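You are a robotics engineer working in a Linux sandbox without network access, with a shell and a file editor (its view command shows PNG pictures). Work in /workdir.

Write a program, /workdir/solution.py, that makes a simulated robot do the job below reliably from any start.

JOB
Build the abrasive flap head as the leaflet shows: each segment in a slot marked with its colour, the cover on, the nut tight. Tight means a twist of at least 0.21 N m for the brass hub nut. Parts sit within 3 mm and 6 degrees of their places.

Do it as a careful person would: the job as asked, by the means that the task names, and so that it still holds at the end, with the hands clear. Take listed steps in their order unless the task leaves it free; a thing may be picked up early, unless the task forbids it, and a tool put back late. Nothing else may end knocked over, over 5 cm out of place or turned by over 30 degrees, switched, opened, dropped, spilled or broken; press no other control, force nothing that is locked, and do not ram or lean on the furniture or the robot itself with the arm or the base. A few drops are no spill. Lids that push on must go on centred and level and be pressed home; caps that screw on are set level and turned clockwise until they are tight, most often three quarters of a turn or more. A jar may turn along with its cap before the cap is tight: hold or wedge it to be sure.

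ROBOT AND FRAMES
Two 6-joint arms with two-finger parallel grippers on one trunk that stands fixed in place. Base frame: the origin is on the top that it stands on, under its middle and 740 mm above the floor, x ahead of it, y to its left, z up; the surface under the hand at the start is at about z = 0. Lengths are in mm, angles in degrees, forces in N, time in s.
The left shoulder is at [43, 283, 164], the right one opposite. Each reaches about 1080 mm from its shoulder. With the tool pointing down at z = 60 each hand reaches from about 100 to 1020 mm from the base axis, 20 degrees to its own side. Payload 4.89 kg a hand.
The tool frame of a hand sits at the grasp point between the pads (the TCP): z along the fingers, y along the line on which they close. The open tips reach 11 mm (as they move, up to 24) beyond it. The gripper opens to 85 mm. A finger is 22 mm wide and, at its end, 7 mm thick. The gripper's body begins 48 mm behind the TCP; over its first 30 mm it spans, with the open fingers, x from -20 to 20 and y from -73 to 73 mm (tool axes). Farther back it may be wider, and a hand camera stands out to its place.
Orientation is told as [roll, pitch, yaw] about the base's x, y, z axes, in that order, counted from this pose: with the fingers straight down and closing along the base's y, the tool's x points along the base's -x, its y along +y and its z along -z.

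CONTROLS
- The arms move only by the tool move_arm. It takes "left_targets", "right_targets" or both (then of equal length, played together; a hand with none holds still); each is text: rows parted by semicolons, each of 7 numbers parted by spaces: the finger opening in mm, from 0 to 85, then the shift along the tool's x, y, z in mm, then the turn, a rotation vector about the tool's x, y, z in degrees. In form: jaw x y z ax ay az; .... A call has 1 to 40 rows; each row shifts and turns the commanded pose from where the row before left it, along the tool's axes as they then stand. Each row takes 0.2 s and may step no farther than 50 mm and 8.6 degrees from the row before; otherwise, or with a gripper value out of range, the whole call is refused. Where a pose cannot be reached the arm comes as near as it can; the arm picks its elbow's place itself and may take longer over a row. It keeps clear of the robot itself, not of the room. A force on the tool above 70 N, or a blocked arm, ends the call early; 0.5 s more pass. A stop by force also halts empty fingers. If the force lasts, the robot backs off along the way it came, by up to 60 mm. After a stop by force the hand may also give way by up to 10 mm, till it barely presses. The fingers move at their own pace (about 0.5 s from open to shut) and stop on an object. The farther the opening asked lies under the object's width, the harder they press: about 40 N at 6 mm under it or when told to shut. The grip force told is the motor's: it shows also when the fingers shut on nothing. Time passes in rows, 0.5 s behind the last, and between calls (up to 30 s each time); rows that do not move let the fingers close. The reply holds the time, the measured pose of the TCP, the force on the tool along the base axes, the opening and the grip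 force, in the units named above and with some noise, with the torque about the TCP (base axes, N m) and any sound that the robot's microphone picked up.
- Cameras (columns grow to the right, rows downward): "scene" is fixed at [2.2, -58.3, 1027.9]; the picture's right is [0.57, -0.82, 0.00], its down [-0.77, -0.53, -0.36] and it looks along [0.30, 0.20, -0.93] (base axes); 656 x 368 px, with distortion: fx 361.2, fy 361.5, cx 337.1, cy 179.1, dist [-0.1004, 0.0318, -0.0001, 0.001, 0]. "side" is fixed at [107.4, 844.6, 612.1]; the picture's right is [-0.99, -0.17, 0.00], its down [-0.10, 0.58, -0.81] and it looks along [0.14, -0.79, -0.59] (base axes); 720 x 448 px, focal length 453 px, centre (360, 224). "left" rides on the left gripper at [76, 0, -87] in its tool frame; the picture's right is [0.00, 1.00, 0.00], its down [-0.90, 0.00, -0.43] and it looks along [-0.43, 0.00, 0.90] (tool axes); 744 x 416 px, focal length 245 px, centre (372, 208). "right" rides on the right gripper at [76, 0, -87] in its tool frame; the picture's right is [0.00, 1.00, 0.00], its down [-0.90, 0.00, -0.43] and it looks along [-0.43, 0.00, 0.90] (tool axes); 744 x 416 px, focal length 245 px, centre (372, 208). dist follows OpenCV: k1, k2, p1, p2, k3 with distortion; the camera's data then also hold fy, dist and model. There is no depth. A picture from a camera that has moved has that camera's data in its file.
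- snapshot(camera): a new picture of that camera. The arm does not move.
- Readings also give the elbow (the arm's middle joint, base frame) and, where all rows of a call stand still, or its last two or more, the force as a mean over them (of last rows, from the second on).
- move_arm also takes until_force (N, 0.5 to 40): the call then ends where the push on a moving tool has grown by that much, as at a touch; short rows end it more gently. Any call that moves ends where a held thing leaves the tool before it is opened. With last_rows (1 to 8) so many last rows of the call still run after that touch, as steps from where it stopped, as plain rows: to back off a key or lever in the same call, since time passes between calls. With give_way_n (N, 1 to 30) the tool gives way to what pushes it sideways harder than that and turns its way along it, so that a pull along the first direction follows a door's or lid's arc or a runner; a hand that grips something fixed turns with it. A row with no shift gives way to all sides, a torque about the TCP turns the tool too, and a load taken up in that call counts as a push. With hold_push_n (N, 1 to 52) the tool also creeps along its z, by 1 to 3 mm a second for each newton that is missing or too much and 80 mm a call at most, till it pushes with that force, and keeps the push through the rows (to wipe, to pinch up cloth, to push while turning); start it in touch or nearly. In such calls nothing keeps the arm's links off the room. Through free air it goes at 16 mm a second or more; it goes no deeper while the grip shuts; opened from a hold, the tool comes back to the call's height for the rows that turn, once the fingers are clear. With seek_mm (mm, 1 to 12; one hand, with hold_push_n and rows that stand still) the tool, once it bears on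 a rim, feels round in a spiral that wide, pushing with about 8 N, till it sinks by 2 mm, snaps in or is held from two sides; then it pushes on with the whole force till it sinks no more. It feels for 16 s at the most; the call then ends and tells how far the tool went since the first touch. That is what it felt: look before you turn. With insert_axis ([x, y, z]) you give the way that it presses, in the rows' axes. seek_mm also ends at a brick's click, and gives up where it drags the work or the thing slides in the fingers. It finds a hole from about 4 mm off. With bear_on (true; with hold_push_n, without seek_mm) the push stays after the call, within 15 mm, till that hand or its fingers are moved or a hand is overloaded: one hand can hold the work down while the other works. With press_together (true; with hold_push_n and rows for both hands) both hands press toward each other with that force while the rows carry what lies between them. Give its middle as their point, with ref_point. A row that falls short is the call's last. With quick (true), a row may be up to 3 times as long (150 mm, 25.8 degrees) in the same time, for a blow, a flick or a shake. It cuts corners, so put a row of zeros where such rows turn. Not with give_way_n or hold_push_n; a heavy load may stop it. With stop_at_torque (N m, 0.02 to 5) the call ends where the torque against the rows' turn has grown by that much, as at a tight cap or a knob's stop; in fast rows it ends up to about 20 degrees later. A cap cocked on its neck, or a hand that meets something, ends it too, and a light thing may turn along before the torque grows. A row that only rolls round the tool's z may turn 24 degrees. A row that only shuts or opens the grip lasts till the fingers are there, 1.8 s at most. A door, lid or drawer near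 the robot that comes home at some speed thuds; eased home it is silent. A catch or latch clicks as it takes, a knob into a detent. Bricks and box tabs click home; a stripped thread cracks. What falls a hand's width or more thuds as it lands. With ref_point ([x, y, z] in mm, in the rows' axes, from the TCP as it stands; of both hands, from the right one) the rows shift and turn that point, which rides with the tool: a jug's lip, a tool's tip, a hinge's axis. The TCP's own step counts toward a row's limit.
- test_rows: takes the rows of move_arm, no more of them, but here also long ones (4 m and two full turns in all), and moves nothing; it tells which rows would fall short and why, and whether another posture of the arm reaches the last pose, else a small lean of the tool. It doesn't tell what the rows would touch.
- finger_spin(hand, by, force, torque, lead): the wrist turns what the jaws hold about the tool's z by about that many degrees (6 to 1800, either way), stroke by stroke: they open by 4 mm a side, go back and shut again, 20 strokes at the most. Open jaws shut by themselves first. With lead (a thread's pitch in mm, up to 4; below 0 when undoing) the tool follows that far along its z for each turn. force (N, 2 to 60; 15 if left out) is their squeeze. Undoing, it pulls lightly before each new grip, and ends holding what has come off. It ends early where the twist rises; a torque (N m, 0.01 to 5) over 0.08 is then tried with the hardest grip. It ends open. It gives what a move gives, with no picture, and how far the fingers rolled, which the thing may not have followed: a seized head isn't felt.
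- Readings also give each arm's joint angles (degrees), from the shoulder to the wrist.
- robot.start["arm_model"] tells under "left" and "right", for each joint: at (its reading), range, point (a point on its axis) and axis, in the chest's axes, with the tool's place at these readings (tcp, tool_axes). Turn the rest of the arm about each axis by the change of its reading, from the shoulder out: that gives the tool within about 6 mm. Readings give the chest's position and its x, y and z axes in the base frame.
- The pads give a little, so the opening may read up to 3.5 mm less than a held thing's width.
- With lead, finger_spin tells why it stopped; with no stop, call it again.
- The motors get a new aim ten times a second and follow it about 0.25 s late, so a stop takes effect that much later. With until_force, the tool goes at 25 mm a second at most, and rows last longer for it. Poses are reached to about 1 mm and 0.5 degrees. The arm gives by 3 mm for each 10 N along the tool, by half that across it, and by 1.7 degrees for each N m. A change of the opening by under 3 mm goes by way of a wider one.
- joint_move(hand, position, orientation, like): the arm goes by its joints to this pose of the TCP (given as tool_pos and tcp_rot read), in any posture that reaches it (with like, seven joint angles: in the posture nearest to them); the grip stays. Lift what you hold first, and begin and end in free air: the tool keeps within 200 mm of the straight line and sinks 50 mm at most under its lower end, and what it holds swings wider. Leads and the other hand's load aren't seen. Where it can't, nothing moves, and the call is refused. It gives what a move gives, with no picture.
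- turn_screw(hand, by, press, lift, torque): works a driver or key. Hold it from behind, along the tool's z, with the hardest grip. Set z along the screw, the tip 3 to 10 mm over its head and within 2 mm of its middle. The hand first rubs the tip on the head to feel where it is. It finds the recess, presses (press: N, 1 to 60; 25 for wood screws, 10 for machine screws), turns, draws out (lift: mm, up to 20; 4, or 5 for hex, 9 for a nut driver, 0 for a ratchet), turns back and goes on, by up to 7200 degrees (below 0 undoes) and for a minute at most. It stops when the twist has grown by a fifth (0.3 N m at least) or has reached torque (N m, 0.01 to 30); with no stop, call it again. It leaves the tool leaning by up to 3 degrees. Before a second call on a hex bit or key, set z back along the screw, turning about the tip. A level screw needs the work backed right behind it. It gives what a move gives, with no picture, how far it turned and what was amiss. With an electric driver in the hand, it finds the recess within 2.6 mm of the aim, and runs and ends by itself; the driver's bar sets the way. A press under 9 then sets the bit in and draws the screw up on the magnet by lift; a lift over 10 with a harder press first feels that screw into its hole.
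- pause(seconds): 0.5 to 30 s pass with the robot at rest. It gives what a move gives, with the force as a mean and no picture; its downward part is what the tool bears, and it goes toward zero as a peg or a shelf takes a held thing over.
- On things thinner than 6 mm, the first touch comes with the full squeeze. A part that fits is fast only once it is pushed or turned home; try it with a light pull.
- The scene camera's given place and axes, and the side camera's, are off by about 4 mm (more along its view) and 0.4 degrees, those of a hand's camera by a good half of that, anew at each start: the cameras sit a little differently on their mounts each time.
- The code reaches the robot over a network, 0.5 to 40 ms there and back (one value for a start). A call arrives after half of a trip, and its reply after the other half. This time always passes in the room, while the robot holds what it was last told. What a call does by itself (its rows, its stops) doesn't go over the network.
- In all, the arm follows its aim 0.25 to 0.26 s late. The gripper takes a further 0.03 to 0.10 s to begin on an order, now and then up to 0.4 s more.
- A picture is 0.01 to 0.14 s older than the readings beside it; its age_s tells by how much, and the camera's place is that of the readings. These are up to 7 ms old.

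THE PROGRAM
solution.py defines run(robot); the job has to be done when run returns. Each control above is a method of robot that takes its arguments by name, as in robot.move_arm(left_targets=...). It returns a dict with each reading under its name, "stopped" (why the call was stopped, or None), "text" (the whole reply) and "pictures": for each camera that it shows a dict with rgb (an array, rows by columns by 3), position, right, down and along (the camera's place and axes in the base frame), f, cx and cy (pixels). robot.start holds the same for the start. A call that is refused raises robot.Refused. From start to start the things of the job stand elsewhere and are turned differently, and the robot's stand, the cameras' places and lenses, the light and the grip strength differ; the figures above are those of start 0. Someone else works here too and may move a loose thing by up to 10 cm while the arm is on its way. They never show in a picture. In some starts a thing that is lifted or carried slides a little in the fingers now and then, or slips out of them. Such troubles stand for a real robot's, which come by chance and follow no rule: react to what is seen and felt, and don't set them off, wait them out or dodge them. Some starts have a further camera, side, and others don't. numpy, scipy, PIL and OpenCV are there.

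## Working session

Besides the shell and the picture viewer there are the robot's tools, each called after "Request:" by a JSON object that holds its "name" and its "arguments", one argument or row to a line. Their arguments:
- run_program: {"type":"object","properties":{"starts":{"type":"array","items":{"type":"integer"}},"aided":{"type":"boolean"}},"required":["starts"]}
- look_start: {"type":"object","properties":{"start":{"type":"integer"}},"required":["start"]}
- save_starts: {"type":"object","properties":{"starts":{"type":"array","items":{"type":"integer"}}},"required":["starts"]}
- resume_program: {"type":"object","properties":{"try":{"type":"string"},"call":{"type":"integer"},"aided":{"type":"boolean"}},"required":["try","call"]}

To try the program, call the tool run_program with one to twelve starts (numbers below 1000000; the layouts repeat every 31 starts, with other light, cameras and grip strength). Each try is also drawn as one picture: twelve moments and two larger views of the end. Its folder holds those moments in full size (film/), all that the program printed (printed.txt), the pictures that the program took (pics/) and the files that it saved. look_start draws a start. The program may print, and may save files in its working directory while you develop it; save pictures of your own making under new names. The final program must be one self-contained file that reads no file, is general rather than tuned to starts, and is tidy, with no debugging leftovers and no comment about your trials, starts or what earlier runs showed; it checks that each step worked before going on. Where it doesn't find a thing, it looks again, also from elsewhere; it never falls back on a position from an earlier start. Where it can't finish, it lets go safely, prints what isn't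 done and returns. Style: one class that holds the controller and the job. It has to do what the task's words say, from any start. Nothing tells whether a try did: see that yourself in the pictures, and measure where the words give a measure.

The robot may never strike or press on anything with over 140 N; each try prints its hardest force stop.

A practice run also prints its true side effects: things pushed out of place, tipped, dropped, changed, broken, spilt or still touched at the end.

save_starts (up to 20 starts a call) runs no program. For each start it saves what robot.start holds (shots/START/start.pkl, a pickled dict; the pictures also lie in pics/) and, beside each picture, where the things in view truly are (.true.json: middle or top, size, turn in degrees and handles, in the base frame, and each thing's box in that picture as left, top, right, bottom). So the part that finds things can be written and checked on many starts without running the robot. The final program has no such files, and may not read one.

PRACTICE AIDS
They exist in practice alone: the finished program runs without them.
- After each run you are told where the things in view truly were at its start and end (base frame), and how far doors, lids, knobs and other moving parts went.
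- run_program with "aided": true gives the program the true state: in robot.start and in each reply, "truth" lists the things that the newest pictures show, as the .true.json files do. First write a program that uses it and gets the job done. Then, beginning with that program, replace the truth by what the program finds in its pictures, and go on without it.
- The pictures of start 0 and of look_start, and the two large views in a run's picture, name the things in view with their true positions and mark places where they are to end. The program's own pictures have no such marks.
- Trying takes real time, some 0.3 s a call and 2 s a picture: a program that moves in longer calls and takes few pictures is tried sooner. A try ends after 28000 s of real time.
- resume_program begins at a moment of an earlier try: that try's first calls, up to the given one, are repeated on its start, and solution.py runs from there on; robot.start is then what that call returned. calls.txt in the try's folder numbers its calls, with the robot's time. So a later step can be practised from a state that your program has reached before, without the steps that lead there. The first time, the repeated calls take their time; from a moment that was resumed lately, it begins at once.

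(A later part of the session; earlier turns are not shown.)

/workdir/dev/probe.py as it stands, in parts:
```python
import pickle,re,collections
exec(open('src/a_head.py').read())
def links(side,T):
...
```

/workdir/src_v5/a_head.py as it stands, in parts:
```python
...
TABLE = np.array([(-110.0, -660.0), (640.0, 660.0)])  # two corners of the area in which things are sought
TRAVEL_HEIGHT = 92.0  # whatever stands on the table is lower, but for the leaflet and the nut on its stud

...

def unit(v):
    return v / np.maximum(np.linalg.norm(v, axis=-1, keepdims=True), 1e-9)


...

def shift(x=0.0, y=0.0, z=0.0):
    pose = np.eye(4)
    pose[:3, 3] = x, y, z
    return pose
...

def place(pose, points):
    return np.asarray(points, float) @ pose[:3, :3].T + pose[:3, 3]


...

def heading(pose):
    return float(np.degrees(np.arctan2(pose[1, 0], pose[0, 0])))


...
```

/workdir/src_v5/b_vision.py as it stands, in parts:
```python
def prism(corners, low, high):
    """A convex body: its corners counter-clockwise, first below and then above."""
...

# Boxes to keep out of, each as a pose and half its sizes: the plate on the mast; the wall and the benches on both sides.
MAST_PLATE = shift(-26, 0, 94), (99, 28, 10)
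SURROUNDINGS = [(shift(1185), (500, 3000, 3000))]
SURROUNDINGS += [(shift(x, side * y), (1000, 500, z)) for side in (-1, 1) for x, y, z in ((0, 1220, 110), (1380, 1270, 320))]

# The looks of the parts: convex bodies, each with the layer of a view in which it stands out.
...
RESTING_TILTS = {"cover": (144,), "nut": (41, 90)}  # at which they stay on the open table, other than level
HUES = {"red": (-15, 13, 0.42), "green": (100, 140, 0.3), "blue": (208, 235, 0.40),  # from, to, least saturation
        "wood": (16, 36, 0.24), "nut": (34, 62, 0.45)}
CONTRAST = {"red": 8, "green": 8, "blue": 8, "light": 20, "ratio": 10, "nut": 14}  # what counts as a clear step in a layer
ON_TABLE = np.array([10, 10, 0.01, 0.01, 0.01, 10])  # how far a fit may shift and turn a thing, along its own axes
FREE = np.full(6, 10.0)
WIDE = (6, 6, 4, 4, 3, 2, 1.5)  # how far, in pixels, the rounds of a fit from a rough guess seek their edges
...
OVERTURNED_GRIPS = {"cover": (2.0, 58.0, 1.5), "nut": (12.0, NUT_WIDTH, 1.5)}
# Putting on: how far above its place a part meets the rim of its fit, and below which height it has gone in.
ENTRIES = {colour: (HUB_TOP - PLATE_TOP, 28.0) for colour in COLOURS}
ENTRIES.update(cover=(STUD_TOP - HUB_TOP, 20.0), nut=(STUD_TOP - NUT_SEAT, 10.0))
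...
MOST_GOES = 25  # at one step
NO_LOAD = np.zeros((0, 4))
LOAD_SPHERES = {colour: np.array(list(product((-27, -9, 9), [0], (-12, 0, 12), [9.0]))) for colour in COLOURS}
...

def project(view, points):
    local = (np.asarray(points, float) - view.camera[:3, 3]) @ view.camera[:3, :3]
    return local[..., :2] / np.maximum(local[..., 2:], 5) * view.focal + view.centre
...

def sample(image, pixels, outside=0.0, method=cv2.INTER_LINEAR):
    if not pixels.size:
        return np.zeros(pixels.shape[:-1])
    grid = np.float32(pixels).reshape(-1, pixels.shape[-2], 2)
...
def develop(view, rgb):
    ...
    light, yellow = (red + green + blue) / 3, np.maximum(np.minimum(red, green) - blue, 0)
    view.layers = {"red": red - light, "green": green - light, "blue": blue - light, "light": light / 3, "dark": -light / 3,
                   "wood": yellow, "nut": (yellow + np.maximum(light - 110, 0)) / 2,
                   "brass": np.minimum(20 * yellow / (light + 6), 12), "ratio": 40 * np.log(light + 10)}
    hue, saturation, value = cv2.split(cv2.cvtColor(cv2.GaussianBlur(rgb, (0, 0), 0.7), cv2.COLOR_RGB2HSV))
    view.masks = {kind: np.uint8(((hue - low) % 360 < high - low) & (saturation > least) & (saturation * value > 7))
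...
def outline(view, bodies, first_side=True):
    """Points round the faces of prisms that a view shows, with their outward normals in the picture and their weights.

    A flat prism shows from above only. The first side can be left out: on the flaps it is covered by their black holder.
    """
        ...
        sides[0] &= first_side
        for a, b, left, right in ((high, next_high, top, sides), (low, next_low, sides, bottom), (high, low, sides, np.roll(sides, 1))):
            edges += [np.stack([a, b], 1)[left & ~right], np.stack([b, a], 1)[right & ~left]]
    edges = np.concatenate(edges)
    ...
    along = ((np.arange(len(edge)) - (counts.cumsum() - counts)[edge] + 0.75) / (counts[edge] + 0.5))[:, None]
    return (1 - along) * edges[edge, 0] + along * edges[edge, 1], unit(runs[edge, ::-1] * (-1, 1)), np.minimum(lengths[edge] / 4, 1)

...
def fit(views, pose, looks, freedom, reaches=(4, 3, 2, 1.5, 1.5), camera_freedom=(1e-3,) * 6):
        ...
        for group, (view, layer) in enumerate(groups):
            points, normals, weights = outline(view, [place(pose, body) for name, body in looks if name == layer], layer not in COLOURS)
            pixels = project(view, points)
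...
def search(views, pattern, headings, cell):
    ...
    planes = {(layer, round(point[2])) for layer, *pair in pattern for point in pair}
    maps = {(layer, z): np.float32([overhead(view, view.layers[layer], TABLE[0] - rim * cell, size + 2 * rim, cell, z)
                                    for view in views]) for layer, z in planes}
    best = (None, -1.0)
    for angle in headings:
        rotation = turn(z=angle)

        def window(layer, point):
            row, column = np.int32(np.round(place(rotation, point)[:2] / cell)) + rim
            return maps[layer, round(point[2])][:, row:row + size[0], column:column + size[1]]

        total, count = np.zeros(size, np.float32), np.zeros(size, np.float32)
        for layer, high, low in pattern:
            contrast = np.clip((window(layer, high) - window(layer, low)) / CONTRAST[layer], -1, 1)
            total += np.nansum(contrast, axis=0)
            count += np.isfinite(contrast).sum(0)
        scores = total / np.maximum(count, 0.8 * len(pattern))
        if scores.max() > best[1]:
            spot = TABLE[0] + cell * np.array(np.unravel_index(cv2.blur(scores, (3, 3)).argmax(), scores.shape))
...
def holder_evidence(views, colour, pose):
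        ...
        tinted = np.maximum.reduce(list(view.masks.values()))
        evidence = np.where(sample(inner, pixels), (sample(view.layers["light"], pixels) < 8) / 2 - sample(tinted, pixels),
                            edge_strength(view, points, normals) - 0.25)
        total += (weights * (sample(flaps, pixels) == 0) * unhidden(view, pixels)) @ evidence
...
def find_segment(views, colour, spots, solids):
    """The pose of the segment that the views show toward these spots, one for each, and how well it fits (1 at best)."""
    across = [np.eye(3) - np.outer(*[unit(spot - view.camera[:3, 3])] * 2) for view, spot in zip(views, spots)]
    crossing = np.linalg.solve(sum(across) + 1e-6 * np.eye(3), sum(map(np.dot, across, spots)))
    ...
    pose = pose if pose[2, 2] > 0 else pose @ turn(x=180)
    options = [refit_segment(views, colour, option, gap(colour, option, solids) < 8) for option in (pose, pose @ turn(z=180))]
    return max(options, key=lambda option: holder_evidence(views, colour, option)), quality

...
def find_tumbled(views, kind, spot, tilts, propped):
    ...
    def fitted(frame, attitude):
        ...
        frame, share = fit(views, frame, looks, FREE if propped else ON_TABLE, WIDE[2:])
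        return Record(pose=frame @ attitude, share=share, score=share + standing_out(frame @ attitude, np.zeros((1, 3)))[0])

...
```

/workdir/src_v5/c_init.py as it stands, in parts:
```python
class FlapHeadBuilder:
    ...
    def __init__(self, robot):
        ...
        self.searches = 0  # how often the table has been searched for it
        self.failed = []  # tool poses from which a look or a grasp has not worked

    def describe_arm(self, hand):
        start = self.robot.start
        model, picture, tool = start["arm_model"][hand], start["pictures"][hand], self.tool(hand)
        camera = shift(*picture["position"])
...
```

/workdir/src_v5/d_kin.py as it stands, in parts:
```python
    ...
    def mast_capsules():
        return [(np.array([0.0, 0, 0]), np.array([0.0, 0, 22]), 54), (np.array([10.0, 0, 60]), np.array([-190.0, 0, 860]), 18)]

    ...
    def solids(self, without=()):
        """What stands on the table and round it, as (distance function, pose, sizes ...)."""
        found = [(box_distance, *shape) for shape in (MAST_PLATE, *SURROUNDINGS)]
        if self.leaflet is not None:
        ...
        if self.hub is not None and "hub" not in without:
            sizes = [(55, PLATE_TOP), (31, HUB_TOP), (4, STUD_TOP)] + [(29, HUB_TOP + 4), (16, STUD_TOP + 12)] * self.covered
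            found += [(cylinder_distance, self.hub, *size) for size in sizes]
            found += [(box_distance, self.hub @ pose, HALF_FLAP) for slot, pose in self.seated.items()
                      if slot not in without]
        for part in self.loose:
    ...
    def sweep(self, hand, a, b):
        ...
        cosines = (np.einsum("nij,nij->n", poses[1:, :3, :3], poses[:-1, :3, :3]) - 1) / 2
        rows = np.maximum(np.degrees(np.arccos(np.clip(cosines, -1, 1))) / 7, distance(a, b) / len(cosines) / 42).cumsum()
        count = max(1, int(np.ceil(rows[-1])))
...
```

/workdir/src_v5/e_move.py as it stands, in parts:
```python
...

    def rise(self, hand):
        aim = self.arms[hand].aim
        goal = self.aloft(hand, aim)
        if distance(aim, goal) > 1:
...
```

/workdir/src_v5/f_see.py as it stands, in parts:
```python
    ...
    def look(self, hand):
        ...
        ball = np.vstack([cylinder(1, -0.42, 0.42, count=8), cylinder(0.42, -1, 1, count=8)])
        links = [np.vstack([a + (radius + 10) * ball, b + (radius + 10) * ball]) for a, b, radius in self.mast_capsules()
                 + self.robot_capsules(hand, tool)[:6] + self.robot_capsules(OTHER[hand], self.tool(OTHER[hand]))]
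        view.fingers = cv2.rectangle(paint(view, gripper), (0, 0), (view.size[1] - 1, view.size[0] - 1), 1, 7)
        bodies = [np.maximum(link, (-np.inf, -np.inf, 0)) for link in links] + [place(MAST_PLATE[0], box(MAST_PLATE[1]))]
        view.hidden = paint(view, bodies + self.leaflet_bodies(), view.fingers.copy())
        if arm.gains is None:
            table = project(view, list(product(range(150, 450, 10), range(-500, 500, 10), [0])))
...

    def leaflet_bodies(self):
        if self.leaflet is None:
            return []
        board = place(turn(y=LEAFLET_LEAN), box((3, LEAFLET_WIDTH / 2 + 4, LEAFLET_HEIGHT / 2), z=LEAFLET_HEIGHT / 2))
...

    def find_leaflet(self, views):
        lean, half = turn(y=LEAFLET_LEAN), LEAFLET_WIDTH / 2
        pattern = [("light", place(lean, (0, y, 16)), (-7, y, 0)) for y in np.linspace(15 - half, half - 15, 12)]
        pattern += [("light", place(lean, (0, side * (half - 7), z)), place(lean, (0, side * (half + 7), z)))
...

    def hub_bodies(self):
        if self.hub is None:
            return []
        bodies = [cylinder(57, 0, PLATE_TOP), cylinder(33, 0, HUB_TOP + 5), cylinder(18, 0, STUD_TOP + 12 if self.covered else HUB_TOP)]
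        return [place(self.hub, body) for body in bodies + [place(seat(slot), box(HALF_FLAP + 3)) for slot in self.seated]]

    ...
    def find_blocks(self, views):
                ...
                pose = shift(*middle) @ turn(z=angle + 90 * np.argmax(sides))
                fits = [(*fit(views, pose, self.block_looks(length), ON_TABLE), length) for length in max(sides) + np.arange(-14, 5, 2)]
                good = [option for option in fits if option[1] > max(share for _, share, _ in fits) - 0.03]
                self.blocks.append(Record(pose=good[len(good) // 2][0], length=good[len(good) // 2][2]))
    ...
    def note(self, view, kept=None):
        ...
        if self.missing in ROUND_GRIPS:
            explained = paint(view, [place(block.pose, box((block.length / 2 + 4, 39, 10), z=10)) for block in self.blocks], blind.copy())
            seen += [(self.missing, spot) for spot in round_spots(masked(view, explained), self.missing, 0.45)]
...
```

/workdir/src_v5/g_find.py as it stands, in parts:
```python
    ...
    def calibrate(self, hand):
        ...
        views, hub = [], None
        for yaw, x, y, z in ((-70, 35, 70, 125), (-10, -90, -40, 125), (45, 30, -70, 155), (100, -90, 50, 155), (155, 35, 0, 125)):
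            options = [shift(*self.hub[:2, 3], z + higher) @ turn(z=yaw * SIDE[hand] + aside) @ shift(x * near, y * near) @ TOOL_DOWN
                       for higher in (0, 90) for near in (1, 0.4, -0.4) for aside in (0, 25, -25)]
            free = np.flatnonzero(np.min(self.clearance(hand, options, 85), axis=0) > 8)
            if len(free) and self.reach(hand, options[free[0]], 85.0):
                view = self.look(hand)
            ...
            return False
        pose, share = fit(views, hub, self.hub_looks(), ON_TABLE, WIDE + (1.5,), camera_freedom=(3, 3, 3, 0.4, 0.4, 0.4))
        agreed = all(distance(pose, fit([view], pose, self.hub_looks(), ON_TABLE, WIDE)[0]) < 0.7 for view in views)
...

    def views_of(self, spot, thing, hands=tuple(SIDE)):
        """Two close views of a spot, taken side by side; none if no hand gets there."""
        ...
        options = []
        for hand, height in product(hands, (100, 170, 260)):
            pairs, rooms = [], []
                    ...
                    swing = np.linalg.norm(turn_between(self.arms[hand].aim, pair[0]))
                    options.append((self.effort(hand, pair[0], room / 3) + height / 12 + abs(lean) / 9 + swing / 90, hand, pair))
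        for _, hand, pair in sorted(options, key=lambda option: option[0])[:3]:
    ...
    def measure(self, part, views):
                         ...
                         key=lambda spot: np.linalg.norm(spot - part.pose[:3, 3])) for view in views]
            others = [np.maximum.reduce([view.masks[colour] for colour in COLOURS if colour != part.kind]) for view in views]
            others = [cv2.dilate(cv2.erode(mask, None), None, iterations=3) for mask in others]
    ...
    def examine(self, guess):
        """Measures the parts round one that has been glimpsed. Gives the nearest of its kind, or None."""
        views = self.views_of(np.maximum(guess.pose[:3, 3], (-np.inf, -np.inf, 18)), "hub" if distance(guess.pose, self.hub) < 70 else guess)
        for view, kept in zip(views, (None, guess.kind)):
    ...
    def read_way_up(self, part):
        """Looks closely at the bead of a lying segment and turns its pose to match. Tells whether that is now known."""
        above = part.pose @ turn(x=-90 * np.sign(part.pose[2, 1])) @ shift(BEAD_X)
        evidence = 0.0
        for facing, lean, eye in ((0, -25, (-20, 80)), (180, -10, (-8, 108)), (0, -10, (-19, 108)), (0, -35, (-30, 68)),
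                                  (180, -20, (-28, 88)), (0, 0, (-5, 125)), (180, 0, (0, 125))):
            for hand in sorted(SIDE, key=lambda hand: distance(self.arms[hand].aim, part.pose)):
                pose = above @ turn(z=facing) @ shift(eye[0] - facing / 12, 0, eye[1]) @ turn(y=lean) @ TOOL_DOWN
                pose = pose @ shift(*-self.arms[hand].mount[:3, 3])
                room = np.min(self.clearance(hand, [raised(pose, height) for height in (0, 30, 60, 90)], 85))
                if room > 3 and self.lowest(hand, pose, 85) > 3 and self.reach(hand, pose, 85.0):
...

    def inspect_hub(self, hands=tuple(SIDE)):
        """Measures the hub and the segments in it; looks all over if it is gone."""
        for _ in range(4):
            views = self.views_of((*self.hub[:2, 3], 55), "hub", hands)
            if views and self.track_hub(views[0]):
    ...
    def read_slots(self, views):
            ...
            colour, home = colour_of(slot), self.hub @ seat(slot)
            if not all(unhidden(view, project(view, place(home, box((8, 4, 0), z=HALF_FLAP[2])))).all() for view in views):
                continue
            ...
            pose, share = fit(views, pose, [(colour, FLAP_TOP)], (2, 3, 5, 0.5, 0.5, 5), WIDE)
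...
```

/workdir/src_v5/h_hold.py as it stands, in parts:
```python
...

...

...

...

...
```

```bash
cd /workdir && cat > /tmp/tidy1.py <<'EOF'
exec(open('dev/ed.py').read())
f = 'a_head.py'
sub(f, '''

def unit(v):''', '''

# ---------------------------------------------------------------------- geometry

def unit(v):''')
sub(f, '''def shift(x=0.0, y=0.0, z=0.0):
''', '''def shift(x=0.0, y=0.0, z=0.0):
    """The pose of a translation."""
''')
sub(f, '''def place(pose, points):
''', '''def place(pose, points):
    """Points that are given in the frame of a pose, in the frame that the pose is given in."""
''')
sub(f, '''def heading(pose):
''', '''def heading(pose):
    """The direction of a pose's x axis, seen from above."""
''')

f = 'b_vision.py'
sub(f, '''def prism(corners''', '''# ---------------------------------------------------------------------- shapes

def prism(corners''')
sub(f, '''# Boxes to keep out of, each as a pose and half its sizes: the plate on the mast; the wall and the benches on both sides.
MAST_PLATE = shift(-26, 0, 94), (99, 28, 10)
SURROUNDINGS = [(shift(1185), (500, 3000, 3000))]
SURROUNDINGS += [(shift(x, side * y), (1000, 500, z)) for side in (-1, 1) for x, y, z in ((0, 1220, 110), (1380, 1270, 320))]
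''', '''# Boxes to keep out of, each as a pose and half its sizes.
MAST_PLATE = shift(-26, 0, 94), (99, 28, 10)
WALL = shift(1185), (500, 3000, 3000)
SIDE_BENCHES = [(shift(x, side * y), (1000, 500, z))
                for side in (-1, 1) for x, y, z in ((0, 1220, 110), (1380, 1270, 320))]
''')
sub('d_kin.py', '(MAST_PLATE, *SURROUNDINGS)', '(MAST_PLATE, WALL, *SIDE_BENCHES)')
sub(f, '''HUES = {"red"''', '''
# Finding them in pictures.
HUES = {"red"''')
sub(f, '''"nut": 14}  # what counts as a clear step in a layer''', '''"nut": 14}  # a clear step in each layer''')
sub(f, '''# Putting on:''', '''
# Putting on:''')
sub(f, '''NO_LOAD = np''', '''
# What a hand carries, as spheres (x, y, z, radius).
NO_LOAD = np''')
sub(f, '''def project(view, points):
''', '''# ---------------------------------------------------------------------- pictures

def project(view, points):
    """The pixels at which a view shows the points."""
''')
sub(f, '''method=cv2.INTER_LINEAR):
''', '''method=cv2.INTER_LINEAR):
    """The values of an image at the pixels."""
''')
sub(f, '''    view.layers = {"red": red - light, "green": green - light, "blue": blue - light, "light": light / 3, "dark": -light / 3,
                   "wood": yellow, "nut": (yellow + np.maximum(light - 110, 0)) / 2,
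                   "brass": np.minimum(20 * yellow / (light + 6), 12), "ratio": 40 * np.log(light + 10)}''',
'''    view.layers = {"red": red - light, "green": green - light, "blue": blue - light,
                   "light": light / 3, "dark": -light / 3, "ratio": 40 * np.log(light + 10),
                   "wood": yellow, "nut": (yellow + np.maximum(light - 110, 0)) / 2,
                   "brass": np.minimum(20 * yellow / (light + 6), 12)}''')
sub(f, '''    """Points round the faces of prisms that a view shows, with their outward normals in the picture and their weights.

    A flat prism shows from above only. The first side can be left out: on the flaps it is covered by their black holder.''',
'''    """Points round the faces of prisms that a view shows, with their outward normals in the picture and their weights.

    A flat prism shows from above only. The first side can be left out: on the flaps their black holder covers it.''')
sub(f, '''        for a, b, left, right in ((high, next_high, top, sides), (low, next_low, sides, bottom), (high, low, sides, np.roll(sides, 1))):''',
'''        for a, b, left, right in ((high, next_high, top, sides), (low, next_low, sides, bottom),
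                                  (high, low, sides, np.roll(sides, 1))):''')
sub(f, '''    return (1 - along) * edges[edge, 0] + along * edges[edge, 1], unit(runs[edge, ::-1] * (-1, 1)), np.minimum(lengths[edge] / 4, 1)''',
'''    points = (1 - along) * edges[edge, 0] + along * edges[edge, 1]
    return points, unit(runs[edge, ::-1] * (-1, 1)), np.minimum(lengths[edge] / 4, 1)''')
sub(f, '''            points, normals, weights = outline(view, [place(pose, body) for name, body in looks if name == layer], layer not in COLOURS)''',
'''            bodies = [place(pose, body) for name, body in looks if name == layer]
            points, normals, weights = outline(view, bodies, layer not in COLOURS)''')
sub(f, '''    maps = {(layer, z): np.float32([overhead(view, view.layers[layer], TABLE[0] - rim * cell, size + 2 * rim, cell, z)
                                    for view in views]) for layer, z in planes}
    best = (None, -1.0)
    for angle in headings:
        rotation = turn(z=angle)

        def window(layer, point):
            row, column = np.int32(np.round(place(rotation, point)[:2] / cell)) + rim
            return maps[layer, round(point[2])][:, row:row + size[0], column:column + size[1]]

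        total, count = np.zeros(size, np.float32), np.zeros(size, np.float32)
        for layer, high, low in pattern:
            contrast = np.clip((window(layer, high) - window(layer, low)) / CONTRAST[layer], -1, 1)
            total += np.nansum(contrast, axis=0)
            count += np.isfinite(contrast).sum(0)
''', '''    maps = {(layer, z): np.float32([overhead(view, view.layers[layer], TABLE[0] - rim * cell, size + 2 * rim, cell, z)
                                    for view in views]) for layer, z in planes}

    def window(layer, point):
        row, column = np.int32(np.round(point[:2] / cell)) + rim
        return maps[layer, round(point[2])][:, row:row + size[0], column:column + size[1]]

    best = (None, -1.0)
    for angle in headings:
        rotation = turn(z=angle)
        total, count = np.zeros(size, np.float32), np.zeros(size, np.float32)
        for layer, *pair in pattern:
            high, low = (window(layer, point) for point in place(rotation, pair))
            step = np.clip((high - low) / CONTRAST[layer], -1, 1)
            total += np.nansum(step, axis=0)
            count += np.isfinite(step).sum(0)
''')
sub(f, '''        evidence = np.where(sample(inner, pixels), (sample(view.layers["light"], pixels) < 8) / 2 - sample(tinted, pixels),
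                            edge_strength(view, points, normals) - 0.25)''',
'''        black = (sample(view.layers["light"], pixels) < 8) / 2 - sample(tinted, pixels)
        evidence = np.where(sample(inner, pixels), black, edge_strength(view, points, normals) - 0.25)''')
sub(f, '''    across = [np.eye(3) - np.outer(*[unit(spot - view.camera[:3, 3])] * 2) for view, spot in zip(views, spots)]''',
'''    rays = [unit(spot - view.camera[:3, 3]) for view, spot in zip(views, spots)]
    across = [np.eye(3) - np.outer(ray, ray) for ray in rays]''')
sub(f, '''"""The pose of the segment that the views show toward these spots, one for each, and how well it fits (1 at best)."""''',
'''"""The pose of the segment that each view shows toward its spot, and how well that fits (1 at best)."""''')
sub(f, '''    options = [refit_segment(views, colour, option, gap(colour, option, solids) < 8) for option in (pose, pose @ turn(z=180))]''',
'''    options = [refit_segment(views, colour, option, gap(colour, option, solids) < 8)
               for option in (pose, pose @ turn(z=180))]''')
sub(f, '''        return Record(pose=frame @ attitude, share=share, score=share + standing_out(frame @ attitude, np.zeros((1, 3)))[0])''',
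'''        pose = frame @ attitude
        return Record(pose=pose, share=share, score=share + standing_out(pose, np.zeros((1, 3)))[0])''')

f = 'd_kin.py'
sub(f, '''        rows = np.maximum(np.degrees(np.arccos(np.clip(cosines, -1, 1))) / 7, distance(a, b) / len(cosines) / 42).cumsum()''',
'''        angles = np.degrees(np.arccos(np.clip(cosines, -1, 1)))
        rows = np.maximum(angles / 7, distance(a, b) / len(angles) / 42).cumsum()''')
sub(f, '''            sizes = [(55, PLATE_TOP), (31, HUB_TOP), (4, STUD_TOP)] + [(29, HUB_TOP + 4), (16, STUD_TOP + 12)] * self.covered
''', '''            sizes = [(55, PLATE_TOP), (31, HUB_TOP), (4, STUD_TOP)]
            if self.covered:
                sizes += [(29, HUB_TOP + 4), (16, STUD_TOP + 12)]
''')
sub(f, '''        return [(np.array([0.0, 0, 0]), np.array([0.0, 0, 22]), 54), (np.array([10.0, 0, 60]), np.array([-190.0, 0, 860]), 18)]''',
'''        """The foot and the pole of the scene camera's mast."""
        return [(0 * UP, 22 * UP, 54), (np.array([10.0, 0, 60]), np.array([-190.0, 0, 860]), 18)]''')

f = 'f_see.py'
sub(f, '''        links = [np.vstack([a + (radius + 10) * ball, b + (radius + 10) * ball]) for a, b, radius in self.mast_capsules()
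                 + self.robot_capsules(hand, tool)[:6] + self.robot_capsules(OTHER[hand], self.tool(OTHER[hand]))]
''', '''        capsules = self.mast_capsules() + self.robot_capsules(hand, tool)[:6]
        capsules += self.robot_capsules(OTHER[hand], self.tool(OTHER[hand]))
        links = [np.vstack([a + (radius + 10) * ball, b + (radius + 10) * ball]) for a, b, radius in capsules]
''')
sub(f, '''        bodies = [np.maximum(link, (-np.inf, -np.inf, 0)) for link in links] + [place(MAST_PLATE[0], box(MAST_PLATE[1]))]
        view.hidden = paint(view, bodies + self.leaflet_bodies(), view.fingers.copy())''',
'''        bodies = [np.maximum(link, (-np.inf, -np.inf, 0)) for link in links]
        bodies += [place(MAST_PLATE[0], box(MAST_PLATE[1])), *self.leaflet_bodies()]
        view.hidden = paint(view, bodies, view.fingers.copy())''')
sub(f, '''    def find_leaflet(self, views):
''', '''    def find_leaflet(self, views):
        """Notes where the leaflet stands, by its bright margin."""
''')
sub(f, '''        bodies = [cylinder(57, 0, PLATE_TOP), cylinder(33, 0, HUB_TOP + 5), cylinder(18, 0, STUD_TOP + 12 if self.covered else HUB_TOP)]
        return [place(self.hub, body) for body in bodies + [place(seat(slot), box(HALF_FLAP + 3)) for slot in self.seated]]''',
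'''        top = STUD_TOP + 12 if self.covered else HUB_TOP
        bodies = [cylinder(57, 0, PLATE_TOP), cylinder(33, 0, HUB_TOP + 5), cylinder(18, 0, top)]
        bodies += [place(seat(slot), box(HALF_FLAP + 3)) for slot in self.seated]
        return [place(self.hub, body) for body in bodies]''')
sub(f, '''                fits = [(*fit(views, pose, self.block_looks(length), ON_TABLE), length) for length in max(sides) + np.arange(-14, 5, 2)]''',
'''                fits = [(*fit(views, pose, self.block_looks(length), ON_TABLE), length)
                        for length in max(sides) + np.arange(-14, 5, 2)]''')
sub(f, '''            explained = paint(view, [place(block.pose, box((block.length / 2 + 4, 39, 10), z=10)) for block in self.blocks], blind.copy())''',
'''            blocks = [place(block.pose, box((block.length / 2 + 4, 39, 10), z=10)) for block in self.blocks]
            explained = paint(view, blocks, blind.copy())''')

f = 'g_find.py'
sub(f, '''        for yaw, x, y, z in ((-70, 35, 70, 125), (-10, -90, -40, 125), (45, 30, -70, 155), (100, -90, 50, 155), (155, 35, 0, 125)):
            options = [shift(*self.hub[:2, 3], z + higher) @ turn(z=yaw * SIDE[hand] + aside) @ shift(x * near, y * near) @ TOOL_DOWN
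''', '''        for yaw, x, y, z in ((-70, 35, 70, 125), (-10, -90, -40, 125), (45, 30, -70, 155),
                             (100, -90, 50, 155), (155, 35, 0, 125)):
            over = shift(*self.hub[:2, 3], z) @ turn(z=yaw * SIDE[hand])
            options = [over @ turn(z=aside) @ shift(x * near, y * near, higher) @ TOOL_DOWN
''')
sub(f, '''        pose, share = fit(views, hub, self.hub_looks(), ON_TABLE, WIDE + (1.5,), camera_freedom=(3, 3, 3, 0.4, 0.4, 0.4))''',
'''        pose, share = fit(views, hub, self.hub_looks(), ON_TABLE, WIDE + (1.5,), camera_freedom=ON_MOUNT)''')
sub('b_vision.py', '''FREE = np.full''', '''ON_MOUNT = np.array([3, 3, 3, 0.4, 0.4, 0.4])
FREE = np.full''')
sub(f, '''    def views_of(self, spot, thing, hands=tuple(SIDE)):''', '''    def views_of(self, spot, thing):''')
sub(f, '''product(hands, (100, 170, 260))''', '''product(SIDE, (100, 170, 260))''')
sub(f, '''    def inspect_hub(self, hands=tuple(SIDE)):''', '''    def inspect_hub(self):''')
sub(f, '''55), "hub", hands)''', '''55), "hub")''')
sub(f, '''                    options.append((self.effort(hand, pair[0], room / 3) + height / 12 + abs(lean) / 9 + swing / 90, hand, pair))''',
'''                    cost = self.effort(hand, pair[0], room / 3) + height / 12 + abs(lean) / 9 + swing / 90
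                    options.append((cost, hand, pair))''')
sub(f, '''            others = [np.maximum.reduce([view.masks[colour] for colour in COLOURS if colour != part.kind]) for view in views]''',
'''            others = [np.maximum(*(view.masks[colour] for colour in COLOURS if colour != part.kind)) for view in views]''')
sub(f, '''        views = self.views_of(np.maximum(guess.pose[:3, 3], (-np.inf, -np.inf, 18)), "hub" if distance(guess.pose, self.hub) < 70 else guess)''',
'''        spot = np.maximum(guess.pose[:3, 3], (-np.inf, -np.inf, 18))
        views = self.views_of(spot, "hub" if distance(guess.pose, self.hub) < 70 else guess)''')
sub(f, '''"""Looks closely at the bead of a lying segment and turns its pose to match. Tells whether that is now known."""''',
'''"""Looks closely at the bead of a lying segment and turns its pose to match. Tells whether that is sure."""''')
sub(f, '''        for facing, lean, eye in ((0, -25, (-20, 80)), (180, -10, (-8, 108)), (0, -10, (-19, 108)), (0, -35, (-30, 68)),
                                  (180, -20, (-28, 88)), (0, 0, (-5, 125)), (180, 0, (0, 125))):
            for hand in sorted(SIDE, key=lambda hand: distance(self.arms[hand].aim, part.pose)):
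                pose = above @ turn(z=facing) @ shift(eye[0] - facing / 12, 0, eye[1]) @ turn(y=lean) @ TOOL_DOWN
                pose = pose @ shift(*-self.arms[hand].mount[:3, 3])
''', '''        for facing, lean, x, z in ((0, -25, -20, 80), (180, -10, -23, 108), (0, -10, -19, 108), (0, -35, -30, 68),
                                   (180, -20, -43, 88), (0, 0, -5, 125), (180, 0, -15, 125)):
            eye = above @ turn(z=facing) @ shift(x, 0, z) @ turn(y=lean) @ TOOL_DOWN
            for hand in sorted(SIDE, key=lambda hand: distance(self.arms[hand].aim, part.pose)):
                pose = eye @ shift(*-self.arms[hand].mount[:3, 3])
''')
sub(f, '''            if not all(unhidden(view, project(view, place(home, box((8, 4, 0), z=HALF_FLAP[2])))).all() for view in views):
                continue
            pose = max((raised(home, height) for height in range(0, 36, 5)), key=lambda option: overlap(views, colour, option))
''', '''            top = place(home, box((8, 4, 0), z=HALF_FLAP[2]))
            if not all(unhidden(view, project(view, top)).all() for view in views):
                continue
            options = [raised(home, height) for height in range(0, 36, 5)]
            pose = options[np.argmax([overlap(views, colour, option) for option in options])]
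''')
sub(f, '''            trials = [fit(views, raised(self.hub, NUT_SEAT + above), LOOKS["nut"], (1, 1, 5, 1, 1, 1)) for above in (0, 4, 8)]''',
'''            trials = [fit(views, raised(self.hub, NUT_SEAT + above), LOOKS["nut"], (1, 1, 5, 1, 1, 1))
                      for above in (0, 4, 8)]''')
sub(f, '''        kinds = [colour for colour in COLOURS if self.empty_slots(colour)] + ["nut"] * (self.covered and self.nut_height is None)
        spots = [(kind, spot) for kind in kinds for spot in patches(views[0], kind, self.colour_on_hub(views[0], kind))]''',
'''        kinds = [colour for colour in COLOURS if self.empty_slots(colour)]
        if self.covered and self.nut_height is None:
            kinds.append("nut")
        spots = [(kind, spot) for kind in kinds for spot in patches(views[0], kind, self.colour_on_hub(views[0], kind))]''')
sub(f, '''            spots += [("cover", around[scores.argmax()])] * bool(scores.max() > 1.05)''',
'''            if scores.max() > 1.05:
                spots.append(("cover", around[scores.argmax()]))''')

f = 'h_hold.py'
sub(f, '''                ways += [(shift(-9.2, y, z) @ turn(z=90), 50.0, abs(3 * y + z)) for y, z in ((0, 0), (0, -12), (0, 12), (-9, 0), (9, 0))]
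                ways += [(shift(x, y) @ turn(x=90), 39.0, abs(3 * y + x)) for x, y in ((0, 0), (-18, 0), (10, 0), (0, -9), (0, 9))]''',
'''                ways += [(shift(-9.2, y, z) @ turn(z=90), 50.0, abs(3 * y + z))
                         for y, z in ((0, 0), (0, -12), (0, 12), (-9, 0), (9, 0))]
                ways += [(shift(x, y) @ turn(x=90), 39.0, abs(3 * y + x))
                         for x, y in ((0, 0), (-18, 0), (10, 0), (0, -9), (0, 9))]''')
sub(f, '''        tools = [entry for entry in tools if tilt(-entry[0][:3, 2]) < 62 and place(entry[0], tips)[:, 2].min() > 2 * spare - 3.5]''',
'''        tools = [(tool, cost, pose) for tool, cost, pose in tools
                 if tilt(-tool[:3, 2]) < MOST_SLANT and place(tool, tips)[:, 2].min() > 2 * spare - 3.5]''')
sub(f, 'if slant < 62:', 'if slant < MOST_SLANT:')
sub(f, 'by_faces=False, slant=62)', 'by_faces=False, slant=MOST_SLANT)')
sub('a_head.py', '''TRAVEL_HEIGHT =''', '''MOST_SLANT = 62.0  # of a hand, from pointing straight down
TRAVEL_HEIGHT =''')
sub(f, '''        return min(((cost + self.effort(hand, tool, room) + (tilt(-tool[:3, 2]) / 15) ** 2, pose)
                    for (tool, cost, pose), room in zip(tools, rooms) if room > spare), key=lambda option: option[0], default=None)''',
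'''        options = [(cost + self.effort(hand, tool, room) + (tilt(-tool[:3, 2]) / 15) ** 2, pose)
                   for (tool, cost, pose), room in zip(tools, rooms) if room > spare]
        return min(options, key=lambda option: option[0], default=None)''')
sub(f, '''        grasps = [grasp for grasp in self.grasps(part, by_faces) if tilt(-relative(part.pose, grasp.pose)[:3, 2]) < slant or not by_faces]''',
'''        grasps = [grasp for grasp in self.grasps(part, by_faces)
                  if not by_faces or tilt(-relative(part.pose, grasp.pose)[:3, 2]) < slant]''')
sub(f, '''            poses = [grasp.pose @ shift(z=back / grasp.pose[2, 2]) for grasp in group for back in (0, 12, 25, 45, 70, 95)]
            rooms = np.min(self.clearance(hand, poses, width + spare, NO_LOAD, (part,)), axis=0).reshape(len(group), -1).min(1)
''', '''            poses = [grasp.pose @ shift(z=up / grasp.pose[2, 2]) for grasp in group for up in (0, 12, 25, 45, 70, 95)]
            rooms = np.min(self.clearance(hand, poses, width + spare, NO_LOAD, (part,)), axis=0)
''')
sub(f, '''for grasp, room in zip(group, rooms) if room > 0.5]''', '''for grasp, room in zip(group, rooms.reshape(len(group), -1).min(1)) if room > 0.5]''')
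sub(f, '''            return targets + [(cost + extra, pose @ lean @ turn(z=spin)) for (cost, pose), (extra, lean), spin in product(targets, leaning, (0, 180))]''',
'''            return targets + [(cost + extra, pose @ lean @ turn(z=spin))
                              for (cost, pose), (extra, lean), spin in product(targets, leaning, (0, 180))]''')
sub(f, '''            places = [(0, self.hub @ seat(slot)) for slot in self.empty_slots(kind)]
            return [target for target in places
                    if all(function(place(target[1], FLAP), *shape).min() > 1 for function, *shape in self.solids(("hub", *without)))]''',
'''            seats, solids = [self.hub @ seat(slot) for slot in self.empty_slots(kind)], self.solids(("hub", *without))
            return [(0, pose) for pose in seats
                    if all(function(place(pose, FLAP), *shape).min() > 1 for function, *shape in solids)]''')
sub(f, '''"""Feels its way forward to a grasp and shuts the fingers. Backs off and tells so unless they hold the width."""''',
'''"""Feels its way to a grasp and shuts the fingers. Backs off and tells so unless they hold the width."""''')
sub(f, '''        if not self.reach(hand, grasp.pose @ shift(z=-back), grasp.jaw) or self.touches(hand, grasp.pose @ shift(z=-42), 4):
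''', '''        arrived = self.reach(hand, grasp.pose @ shift(z=-back), grasp.jaw)
        if not arrived or self.touches(hand, grasp.pose @ shift(z=-42), 4):
''')
sub(f, '''        goal = pose @ np.linalg.inv(grip) if part.kind in COLOURS else shift(*(pose - part.pose)[:3, 3]) @ grasp.pose
''', '''        goal = pose @ np.linalg.inv(grip) if part.kind in COLOURS else shift(*(pose - part.pose)[:3, 3]) @ grasp.pose
''')
sub(f, '''        grip = shift(*relative(self.tool(hand), goal)[:3, 3] * (1, 0, 1)) @ turn(y=turn_between(self.tool(hand), goal)[1]) @ grip
        spheres = LOAD_SPHERES[part.kind]
''', '''        tool, spheres = self.tool(hand), LOAD_SPHERES[part.kind]
        grip = shift(*relative(tool, goal)[:3, 3] * (1, 0, 1)) @ turn(y=turn_between(tool, goal)[1]) @ grip
''')
sub(f, '''        half = self.opening(held.hand) / 2
        fingers = paint(view, [place(view.tool @ shift(y=side * (half + 11)), box((12, 12, 45), z=-20)) for side in (-1, 1)])''',
'''        finger, aside = box((12, 12, 45), z=-20), self.opening(held.hand) / 2 + 11
        fingers = paint(view, [place(view.tool @ shift(y=side * aside), finger) for side in (-1, 1)])''')
sub(f, '''    def holds(self, hand, width):
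''', '''    def holds(self, hand, width):
        """Whether the shut fingers have stopped on something of this width."""
''')

f = 'i_job.py'
sub(f, '''        known = part.kind not in COLOURS or self.is_upright(part) or abs(part.pose[2, 1]) > 0.6 and self.read_way_up(part)
''', '''        known = part.kind not in COLOURS or self.is_upright(part)
        if not known and abs(part.pose[2, 1]) > 0.6:
            known = self.read_way_up(part)
''')
sub(f, '''            behind = shift(*middle[:2], height) @ turn(z=direction) @ shift(((points - middle) @ way - radii).min() - 14)
            for hand, lean, facing in product(SIDE, (0, -20, 20, -40, 40), (0, 90, 180, 270)):
                start = behind @ shift(-max(0, lean) / 4) @ turn(y=lean) @ turn(z=facing) @ TOOL_DOWN @ shift(z=-tip_reach(0))
''', '''            rear = ((points - middle) @ way - radii).min()
            behind = shift(*middle[:2], height) @ turn(z=direction) @ shift(rear - 14)
            for hand, lean, facing in product(SIDE, (0, -20, 20, -40, 40), (0, 90, 180, 270)):
                tips = behind @ shift(-max(0, lean) / 4) @ turn(y=lean) @ turn(z=facing) @ TOOL_DOWN
                start = tips @ shift(z=-tip_reach(0))
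''')
sub(f, '''                    options.append((self.effort(hand, start, room) + abs(lean) / 5 - min(gaps[-1], 40), hand, start, way))''',
'''                    cost = self.effort(hand, start, room) + abs(lean) / 5 - min(gaps[-1], 40)
                    options.append((cost, hand, start, way))''')
sub(f, '''                room = np.min(self.clearance(hand, poses + [raised(pose, 45) for pose in poses], 30, NO_LOAD, ("hub",)))''',
'''                above = [raised(pose, 45) for pose in poses]
                room = np.min(self.clearance(hand, poses + above, 30, NO_LOAD, ("hub",)))''')
sub(f, '''        grasp = self.is_upright(part) and self.plan(part, self.hub_places(kind, (part,)), True, 5 if kind == "nut" else 35)
''', '''        slant = 5 if kind == "nut" else 35
        grasp = self.is_upright(part) and self.plan(part, self.hub_places(kind, (part,)), by_faces=True, slant=slant)
''')
sub(f, '''self.plan(part, [(0, home)], True, 20)''', '''self.plan(part, [(0, home)], by_faces=True, slant=20)''')
sub(f, '''        elif self.reach(grasp.hand, grasp.pose @ shift(z=-45), 24.0) and self.close_on(grasp.hand, grasp.pose, grasp.width):''',
'''        elif (self.reach(grasp.hand, grasp.pose @ shift(z=-45), 24.0)
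              and self.close_on(grasp.hand, grasp.pose, grasp.width)):''')
sub(f, '''            rooms = [self.clearance(hand, [raised(pose, up) for pose in poses], 50, NO_LOAD, ("hub",)) for up in (-10, 40)]''',
'''            rooms = [self.clearance(hand, [raised(pose, up) for pose in poses], 50, NO_LOAD, ("hub",))
                     for up in (-10, 40)]''')
sub(f, '''"""Ways for one hand to turn the nut while the other presses on a segment: (hand, its pose, the other's pose)."""''',
'''"""Ways to turn the nut while the other hand presses on a segment: (hand, its pose, the other's pose)."""''')
sub(f, '''            presses = [self.hub @ slot_frame(slot) @ shift(48, 0, PLATE_TOP + 2 * HALF_FLAP[2]) @ turn(z=aside) @ turn(y=slant)
                       @ turn(z=180) @ TOOL_DOWN @ shift(-11, 0, -tip_reach(0)) for slant in (45, 52, 58)]''',
'''            spot = self.hub @ slot_frame(slot) @ shift(48, 0, PLATE_TOP + 2 * HALF_FLAP[2]) @ turn(z=aside)
            presses = [spot @ turn(y=slant) @ turn(z=180) @ TOOL_DOWN @ shift(-11, 0, -tip_reach(0))
                       for slant in (45, 52, 58)]''')
between(f, '    def steps(self):', None, '''    def steps(self):
        """What is left to do, in order, as (words, method, arguments ...)."""
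        crooked = [(f"set a {colour_of(slot)} segment straight", self.press_home, slot)
                   for slot in self.crooked_slots()]
        steps = []
        if not all(arm.calibrated for arm in self.arms.values()):
            steps.append(("find the hub", self.prepare))
        steps += [step for step in crooked if self.straightenings[step[2]] < 5]
        for colour in COLOURS:
            steps += [(f"put a {colour} segment in", self.fit_part, colour)] * len(self.empty_slots(colour))
        if not self.covered:
            steps.append(("put the cover on", self.fit_part, "cover"))
        if self.nut_height is None:
            steps.append(("put the nut on", self.fit_part, "nut"))
        if not self.snug:
            steps.append(("run the nut down", self.run_nut_down))
        if self.twist < SURE_TWIST:
            steps.append(("tighten the nut", self.tighten))
        return steps + [step for step in crooked if step not in steps]

    def build(self):
        """Has a go at the first step that is left, again and again, till none is left or it gets no further."""
        for hand, arm in self.arms.items():
            self.glide(hand, raised(arm.aim, max(0, 400 - arm.aim[2, 3])), 40)
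        fewest, goes = len(self.steps()), 0
        while self.steps() and goes < MOST_GOES:
            _, method, *arguments = self.steps()[0]
            self.debug("STEP", _, goes)
            try:
                if goes in range(5, MOST_GOES, 3):
                    self.survey()
                method(*arguments)
            except RuntimeError as trouble:
                if any(arm.carries for arm in self.arms.values()):
                    raise
                print("Looking again:", trouble)
                self.survey()
                self.inspect_hub()
            goes += 1
            if len(self.steps()) < fewest:
                fewest, goes = len(self.steps()), 0
                self.failed, self.missing, self.searches = [], None, 0

    def withdraw(self, hand):
        """Lowers whatever a hand still holds till it rests on something, lets go and takes the hand away."""
        arm = self.arms[hand]
        if arm.carries:
            arm.carries = None
            self.touches(hand, raised(arm.aim, -self.lowest(hand, arm.aim)), 3)
        if arm.jaw == 0:
            self.let_go(hand)
        self.park(hand)

    def work(self):
        """Does the job as far as it can be done, takes the hands away and says how things stand."""
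        try:
            self.build()
        except Exception as trouble:  # whatever it is, the hands have to let go safely
            print("Stopped:", trouble)
        for hand in SIDE:
            self.withdraw(hand)
        if self.steps():
            print("Not done: " + ", ".join(step[0] for step in self.steps()))
        else:
            print(f"The flap head is built. The nut took a twist of {self.twist:.2f} N m.")
''')
EOF
python3 /tmp/tidy1.py && cat > build.sh <<'EOF'
#!/bin/bash
# ./build.sh -> final ; ./build.sh dev/x.py -> with debug calls and dev tail
cd /workdir
python3 - "$@" <<'PY'
import sys, glob, re
parts = [open(f).read().strip('\n') for f in sorted(glob.glob('src/[a-y]_*.py')) + (sys.argv[1:] or ['src/z_run.py'])]
text = parts[0]
for p in parts[1:]:
    text += ('\n\n' if p.startswith(' ') else '\n\n\n') + p
if not sys.argv[1:]:
    text = re.sub(r'^ *self\.debug\(.*\n', '', text, flags=re.M)
else:
    text = text.replace('print("Stopped:", trouble)', 'print("Stopped:", trouble); import traceback, sys; traceback.print_exc(file=sys.stdout)')
open('solution.py', 'w').write(text + '\n')
PY
python3 -m py_compile solution.py
EOF
./build.sh && awk 'length>120 {print FILENAME": "FNR": "$0}' solution.py; grep -c "" solution.py; grep -n -i "debug\|trial\|start [0-9]" solution.py
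```

```text
solution.py: 316:     return np.hstack([gradients @ frame[:3, :3], np.radians(np.cross(points - frame[:3, 3], gradients)) @ frame[:3, :3]])
solution.py: 477:         inner, outer = (sample(view.layers["ratio"], project(view, place(pose, arc + end * z * UP))) for z in (17.3, 18.6))
solution.py: 1076:         again = sum(distance(pose, other) < 25 and np.linalg.norm(turn_between(pose, other)) < 25 for other in self.failed)
solution.py: 1460:         offsets, best, lowest = list(1.2 * np.array(list(product(range(-3, 4), range(-2, 3), [0])))), np.zeros(3), np.inf
solution.py: 1698:                     cost = self.effort(hand, stroke[0], room) + self.effort(OTHER[hand], press, free / 3) + abs(aside) / 10
1827
490:    trials = []
497:            trials.append(((share + 2 * overlap(views, colour, option)) / 3, option))
498:    quality, pose = max(trials, key=lambda trial: trial[0])
539:    best = max((fitted(*guess[1:]) for guess in guesses[:12]), key=lambda trial: trial.score)
542:        best = max(best, reverse, key=lambda trial: trial.share)
549:    pose, share = max((fit(views, level, LOOKS[kind], ON_TABLE, WIDE) for level in levels), key=lambda trial: trial[1])
1212:            trials = [fit(views, raised(self.hub, NUT_SEAT + above), LOOKS["nut"], (1, 1, 5, 1, 1, 1))
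1214:            pose, share = max(trials, key=lambda trial: trial[1])
```

```bash
cd /workdir && python3 - <<'EOF'
exec(open('dev/ed.py').read())
f='b_vision.py'
sub(f,'''    return np.hstack([gradients @ frame[:3, :3], np.radians(np.cross(points - frame[:3, 3], gradients)) @ frame[:3, :3]])''',
'''    moments = np.radians(np.cross(points - frame[:3, 3], gradients))
    return np.hstack([gradients @ frame[:3, :3], moments @ frame[:3, :3]])''')
sub(f,'''        inner, outer = (sample(view.layers["ratio"], project(view, place(pose, arc + end * z * UP))) for z in (17.3, 18.6))''',
'''        arcs = [place(pose, arc + end * z * UP) for z in (17.3, 18.6)]
        inner, outer = sample(view.layers["ratio"], project(view, arcs))''')
sub('g_find.py','''        again = sum(distance(pose, other) < 25 and np.linalg.norm(turn_between(pose, other)) < 25 for other in self.failed)''',
'''        again = sum(distance(pose, other) < 25 and np.linalg.norm(turn_between(pose, other)) < 25
                    for other in self.failed)''')
sub('h_hold.py','''        offsets, best, lowest = list(1.2 * np.array(list(product(range(-3, 4), range(-2, 3), [0])))), np.zeros(3), np.inf''',
'''        offsets = [1.2 * np.array(steps) for steps in product(range(-3, 4), range(-2, 3), [0])]
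        best, lowest = np.zeros(3), np.inf''')
sub('i_job.py','''                    cost = self.effort(hand, stroke[0], room) + self.effort(OTHER[hand], press, free / 3) + abs(aside) / 10
                    plans.append((cost, hand, stroke[0], press))''',
'''                    cost = self.effort(hand, stroke[0], room) + self.effort(OTHER[hand], press, free / 3)
                    plans.append((cost + abs(aside) / 10, hand, stroke[0], press))''')
import re
for f in ('src/b_vision.py','src/g_find.py'):
    s=open(f).read(); s=re.sub(r'\btrials\b','fits',s); s=re.sub(r'\btrial\b','found',s); open(f,'w').write(s)
EOF
cat > dev/lint.py <<'EOF'
import ast, builtins, re
src = open('solution.py').read(); tree = ast.parse(src)
top = set()
for n in tree.body:
    if isinstance(n, (ast.FunctionDef, ast.ClassDef)): top.add(n.name)
    elif isinstance(n, (ast.Import, ast.ImportFrom)): top |= {a.asname or a.name for a in n.names}
    elif isinstance(n, ast.Assign): top |= {x.id for t in n.targets for x in ast.walk(t) if isinstance(x, ast.Name) and isinstance(x.ctx, ast.Store)}
for name in sorted(top):
    if len(re.findall(r'\b%s\b' % name, src)) < 2: print('unused global', name)
funcs = [n for n in tree.body if isinstance(n, ast.FunctionDef)] + [m for c in tree.body if isinstance(c, ast.ClassDef) for m in c.body if isinstance(m, ast.FunctionDef)]
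methods = {m.name for m in funcs}
attrs = {x.attr for x in ast.walk(tree) if isinstance(x, ast.Attribute) and isinstance(x.value, ast.Name) and x.value.id == 'self' and isinstance(x.ctx, ast.Store)}
for x in ast.walk(tree):
    if isinstance(x, ast.Attribute) and isinstance(x.value, ast.Name) and x.value.id == 'self' and x.attr not in attrs | methods: print('unknown attr', x.attr, x.lineno)
for f in funcs:
    st = {x.id for x in ast.walk(f) if isinstance(x, ast.Name) and isinstance(x.ctx, ast.Store)} | {x.arg for x in ast.walk(f) if isinstance(x, ast.arg)} | {x.name for x in ast.walk(f) if isinstance(x, (ast.FunctionDef, ast.ExceptHandler)) and x is not f and x.name}
    ld = {x.id for x in ast.walk(f) if isinstance(x, ast.Name) and isinstance(x.ctx, ast.Load)}
    if st - ld - {'_', 'self'}: print(f.name, 'unused', st - ld - {'_'})
    if ld - st - top - set(dir(builtins)): print(f.name, 'undefined', ld - st - top - set(dir(builtins)))
    if st & top: print(f.name, 'shadows', st & top)
    if len(re.findall(r'\b%s\b' % f.name, src)) < 2: print('unused', f.name)
    if not ast.get_docstring(f) and f.end_lineno - f.lineno > 3: print('no doc', f.name)
print('long', [i + 1 for i, l in enumerate(src.split('\n')) if len(l) > 120])
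EOF
./build.sh && python3 dev/lint.py
```

```text
no doc cylinder_distance
unused __init__
no doc __init__
no doc describe_arm
no doc rise
no doc leaflet_bodies
no doc hub_bodies
long []
```

```bash
cd /workdir && python3 - <<'EOF'
exec(open('dev/ed.py').read())
import re, glob
for f in glob.glob('src/*.py') + glob.glob('dev/*.py'):
    s=open(f).read(); t=re.sub(r'\.failed\b','.tried',s)
    if t!=s: open(f,'w').write(t)
sub('c_init.py','# tool poses from which a look or a grasp has not worked','# tool poses that have been used since the last step was done; others are preferred')
sub('c_init.py','''    def describe_arm(self, hand):
''','''    def describe_arm(self, hand):
        """An arm's state: its commanded pose and opening, its load, its camera, and where and how it can move."""
''')
sub('e_move.py','''    def rise(self, hand):
''','''    def rise(self, hand):
        """Lifts a hand clear of the things on the table."""
''')
sub('f_see.py','''    def leaflet_bodies(self):
''','''    def leaflet_bodies(self):
        """The convex bodies that hide the table where the leaflet stands."""
''')
sub('f_see.py','''    def hub_bodies(self):
''','''    def hub_bodies(self):
        """The convex bodies that enclose the hub and what it holds."""
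''')
EOF
./build.sh && python3 dev/lint.py && cp solution.py final_candidate.py && ./build.sh dev/tail.py
```

```text
no doc cylinder_distance
unused __init__
no doc __init__
long []
```

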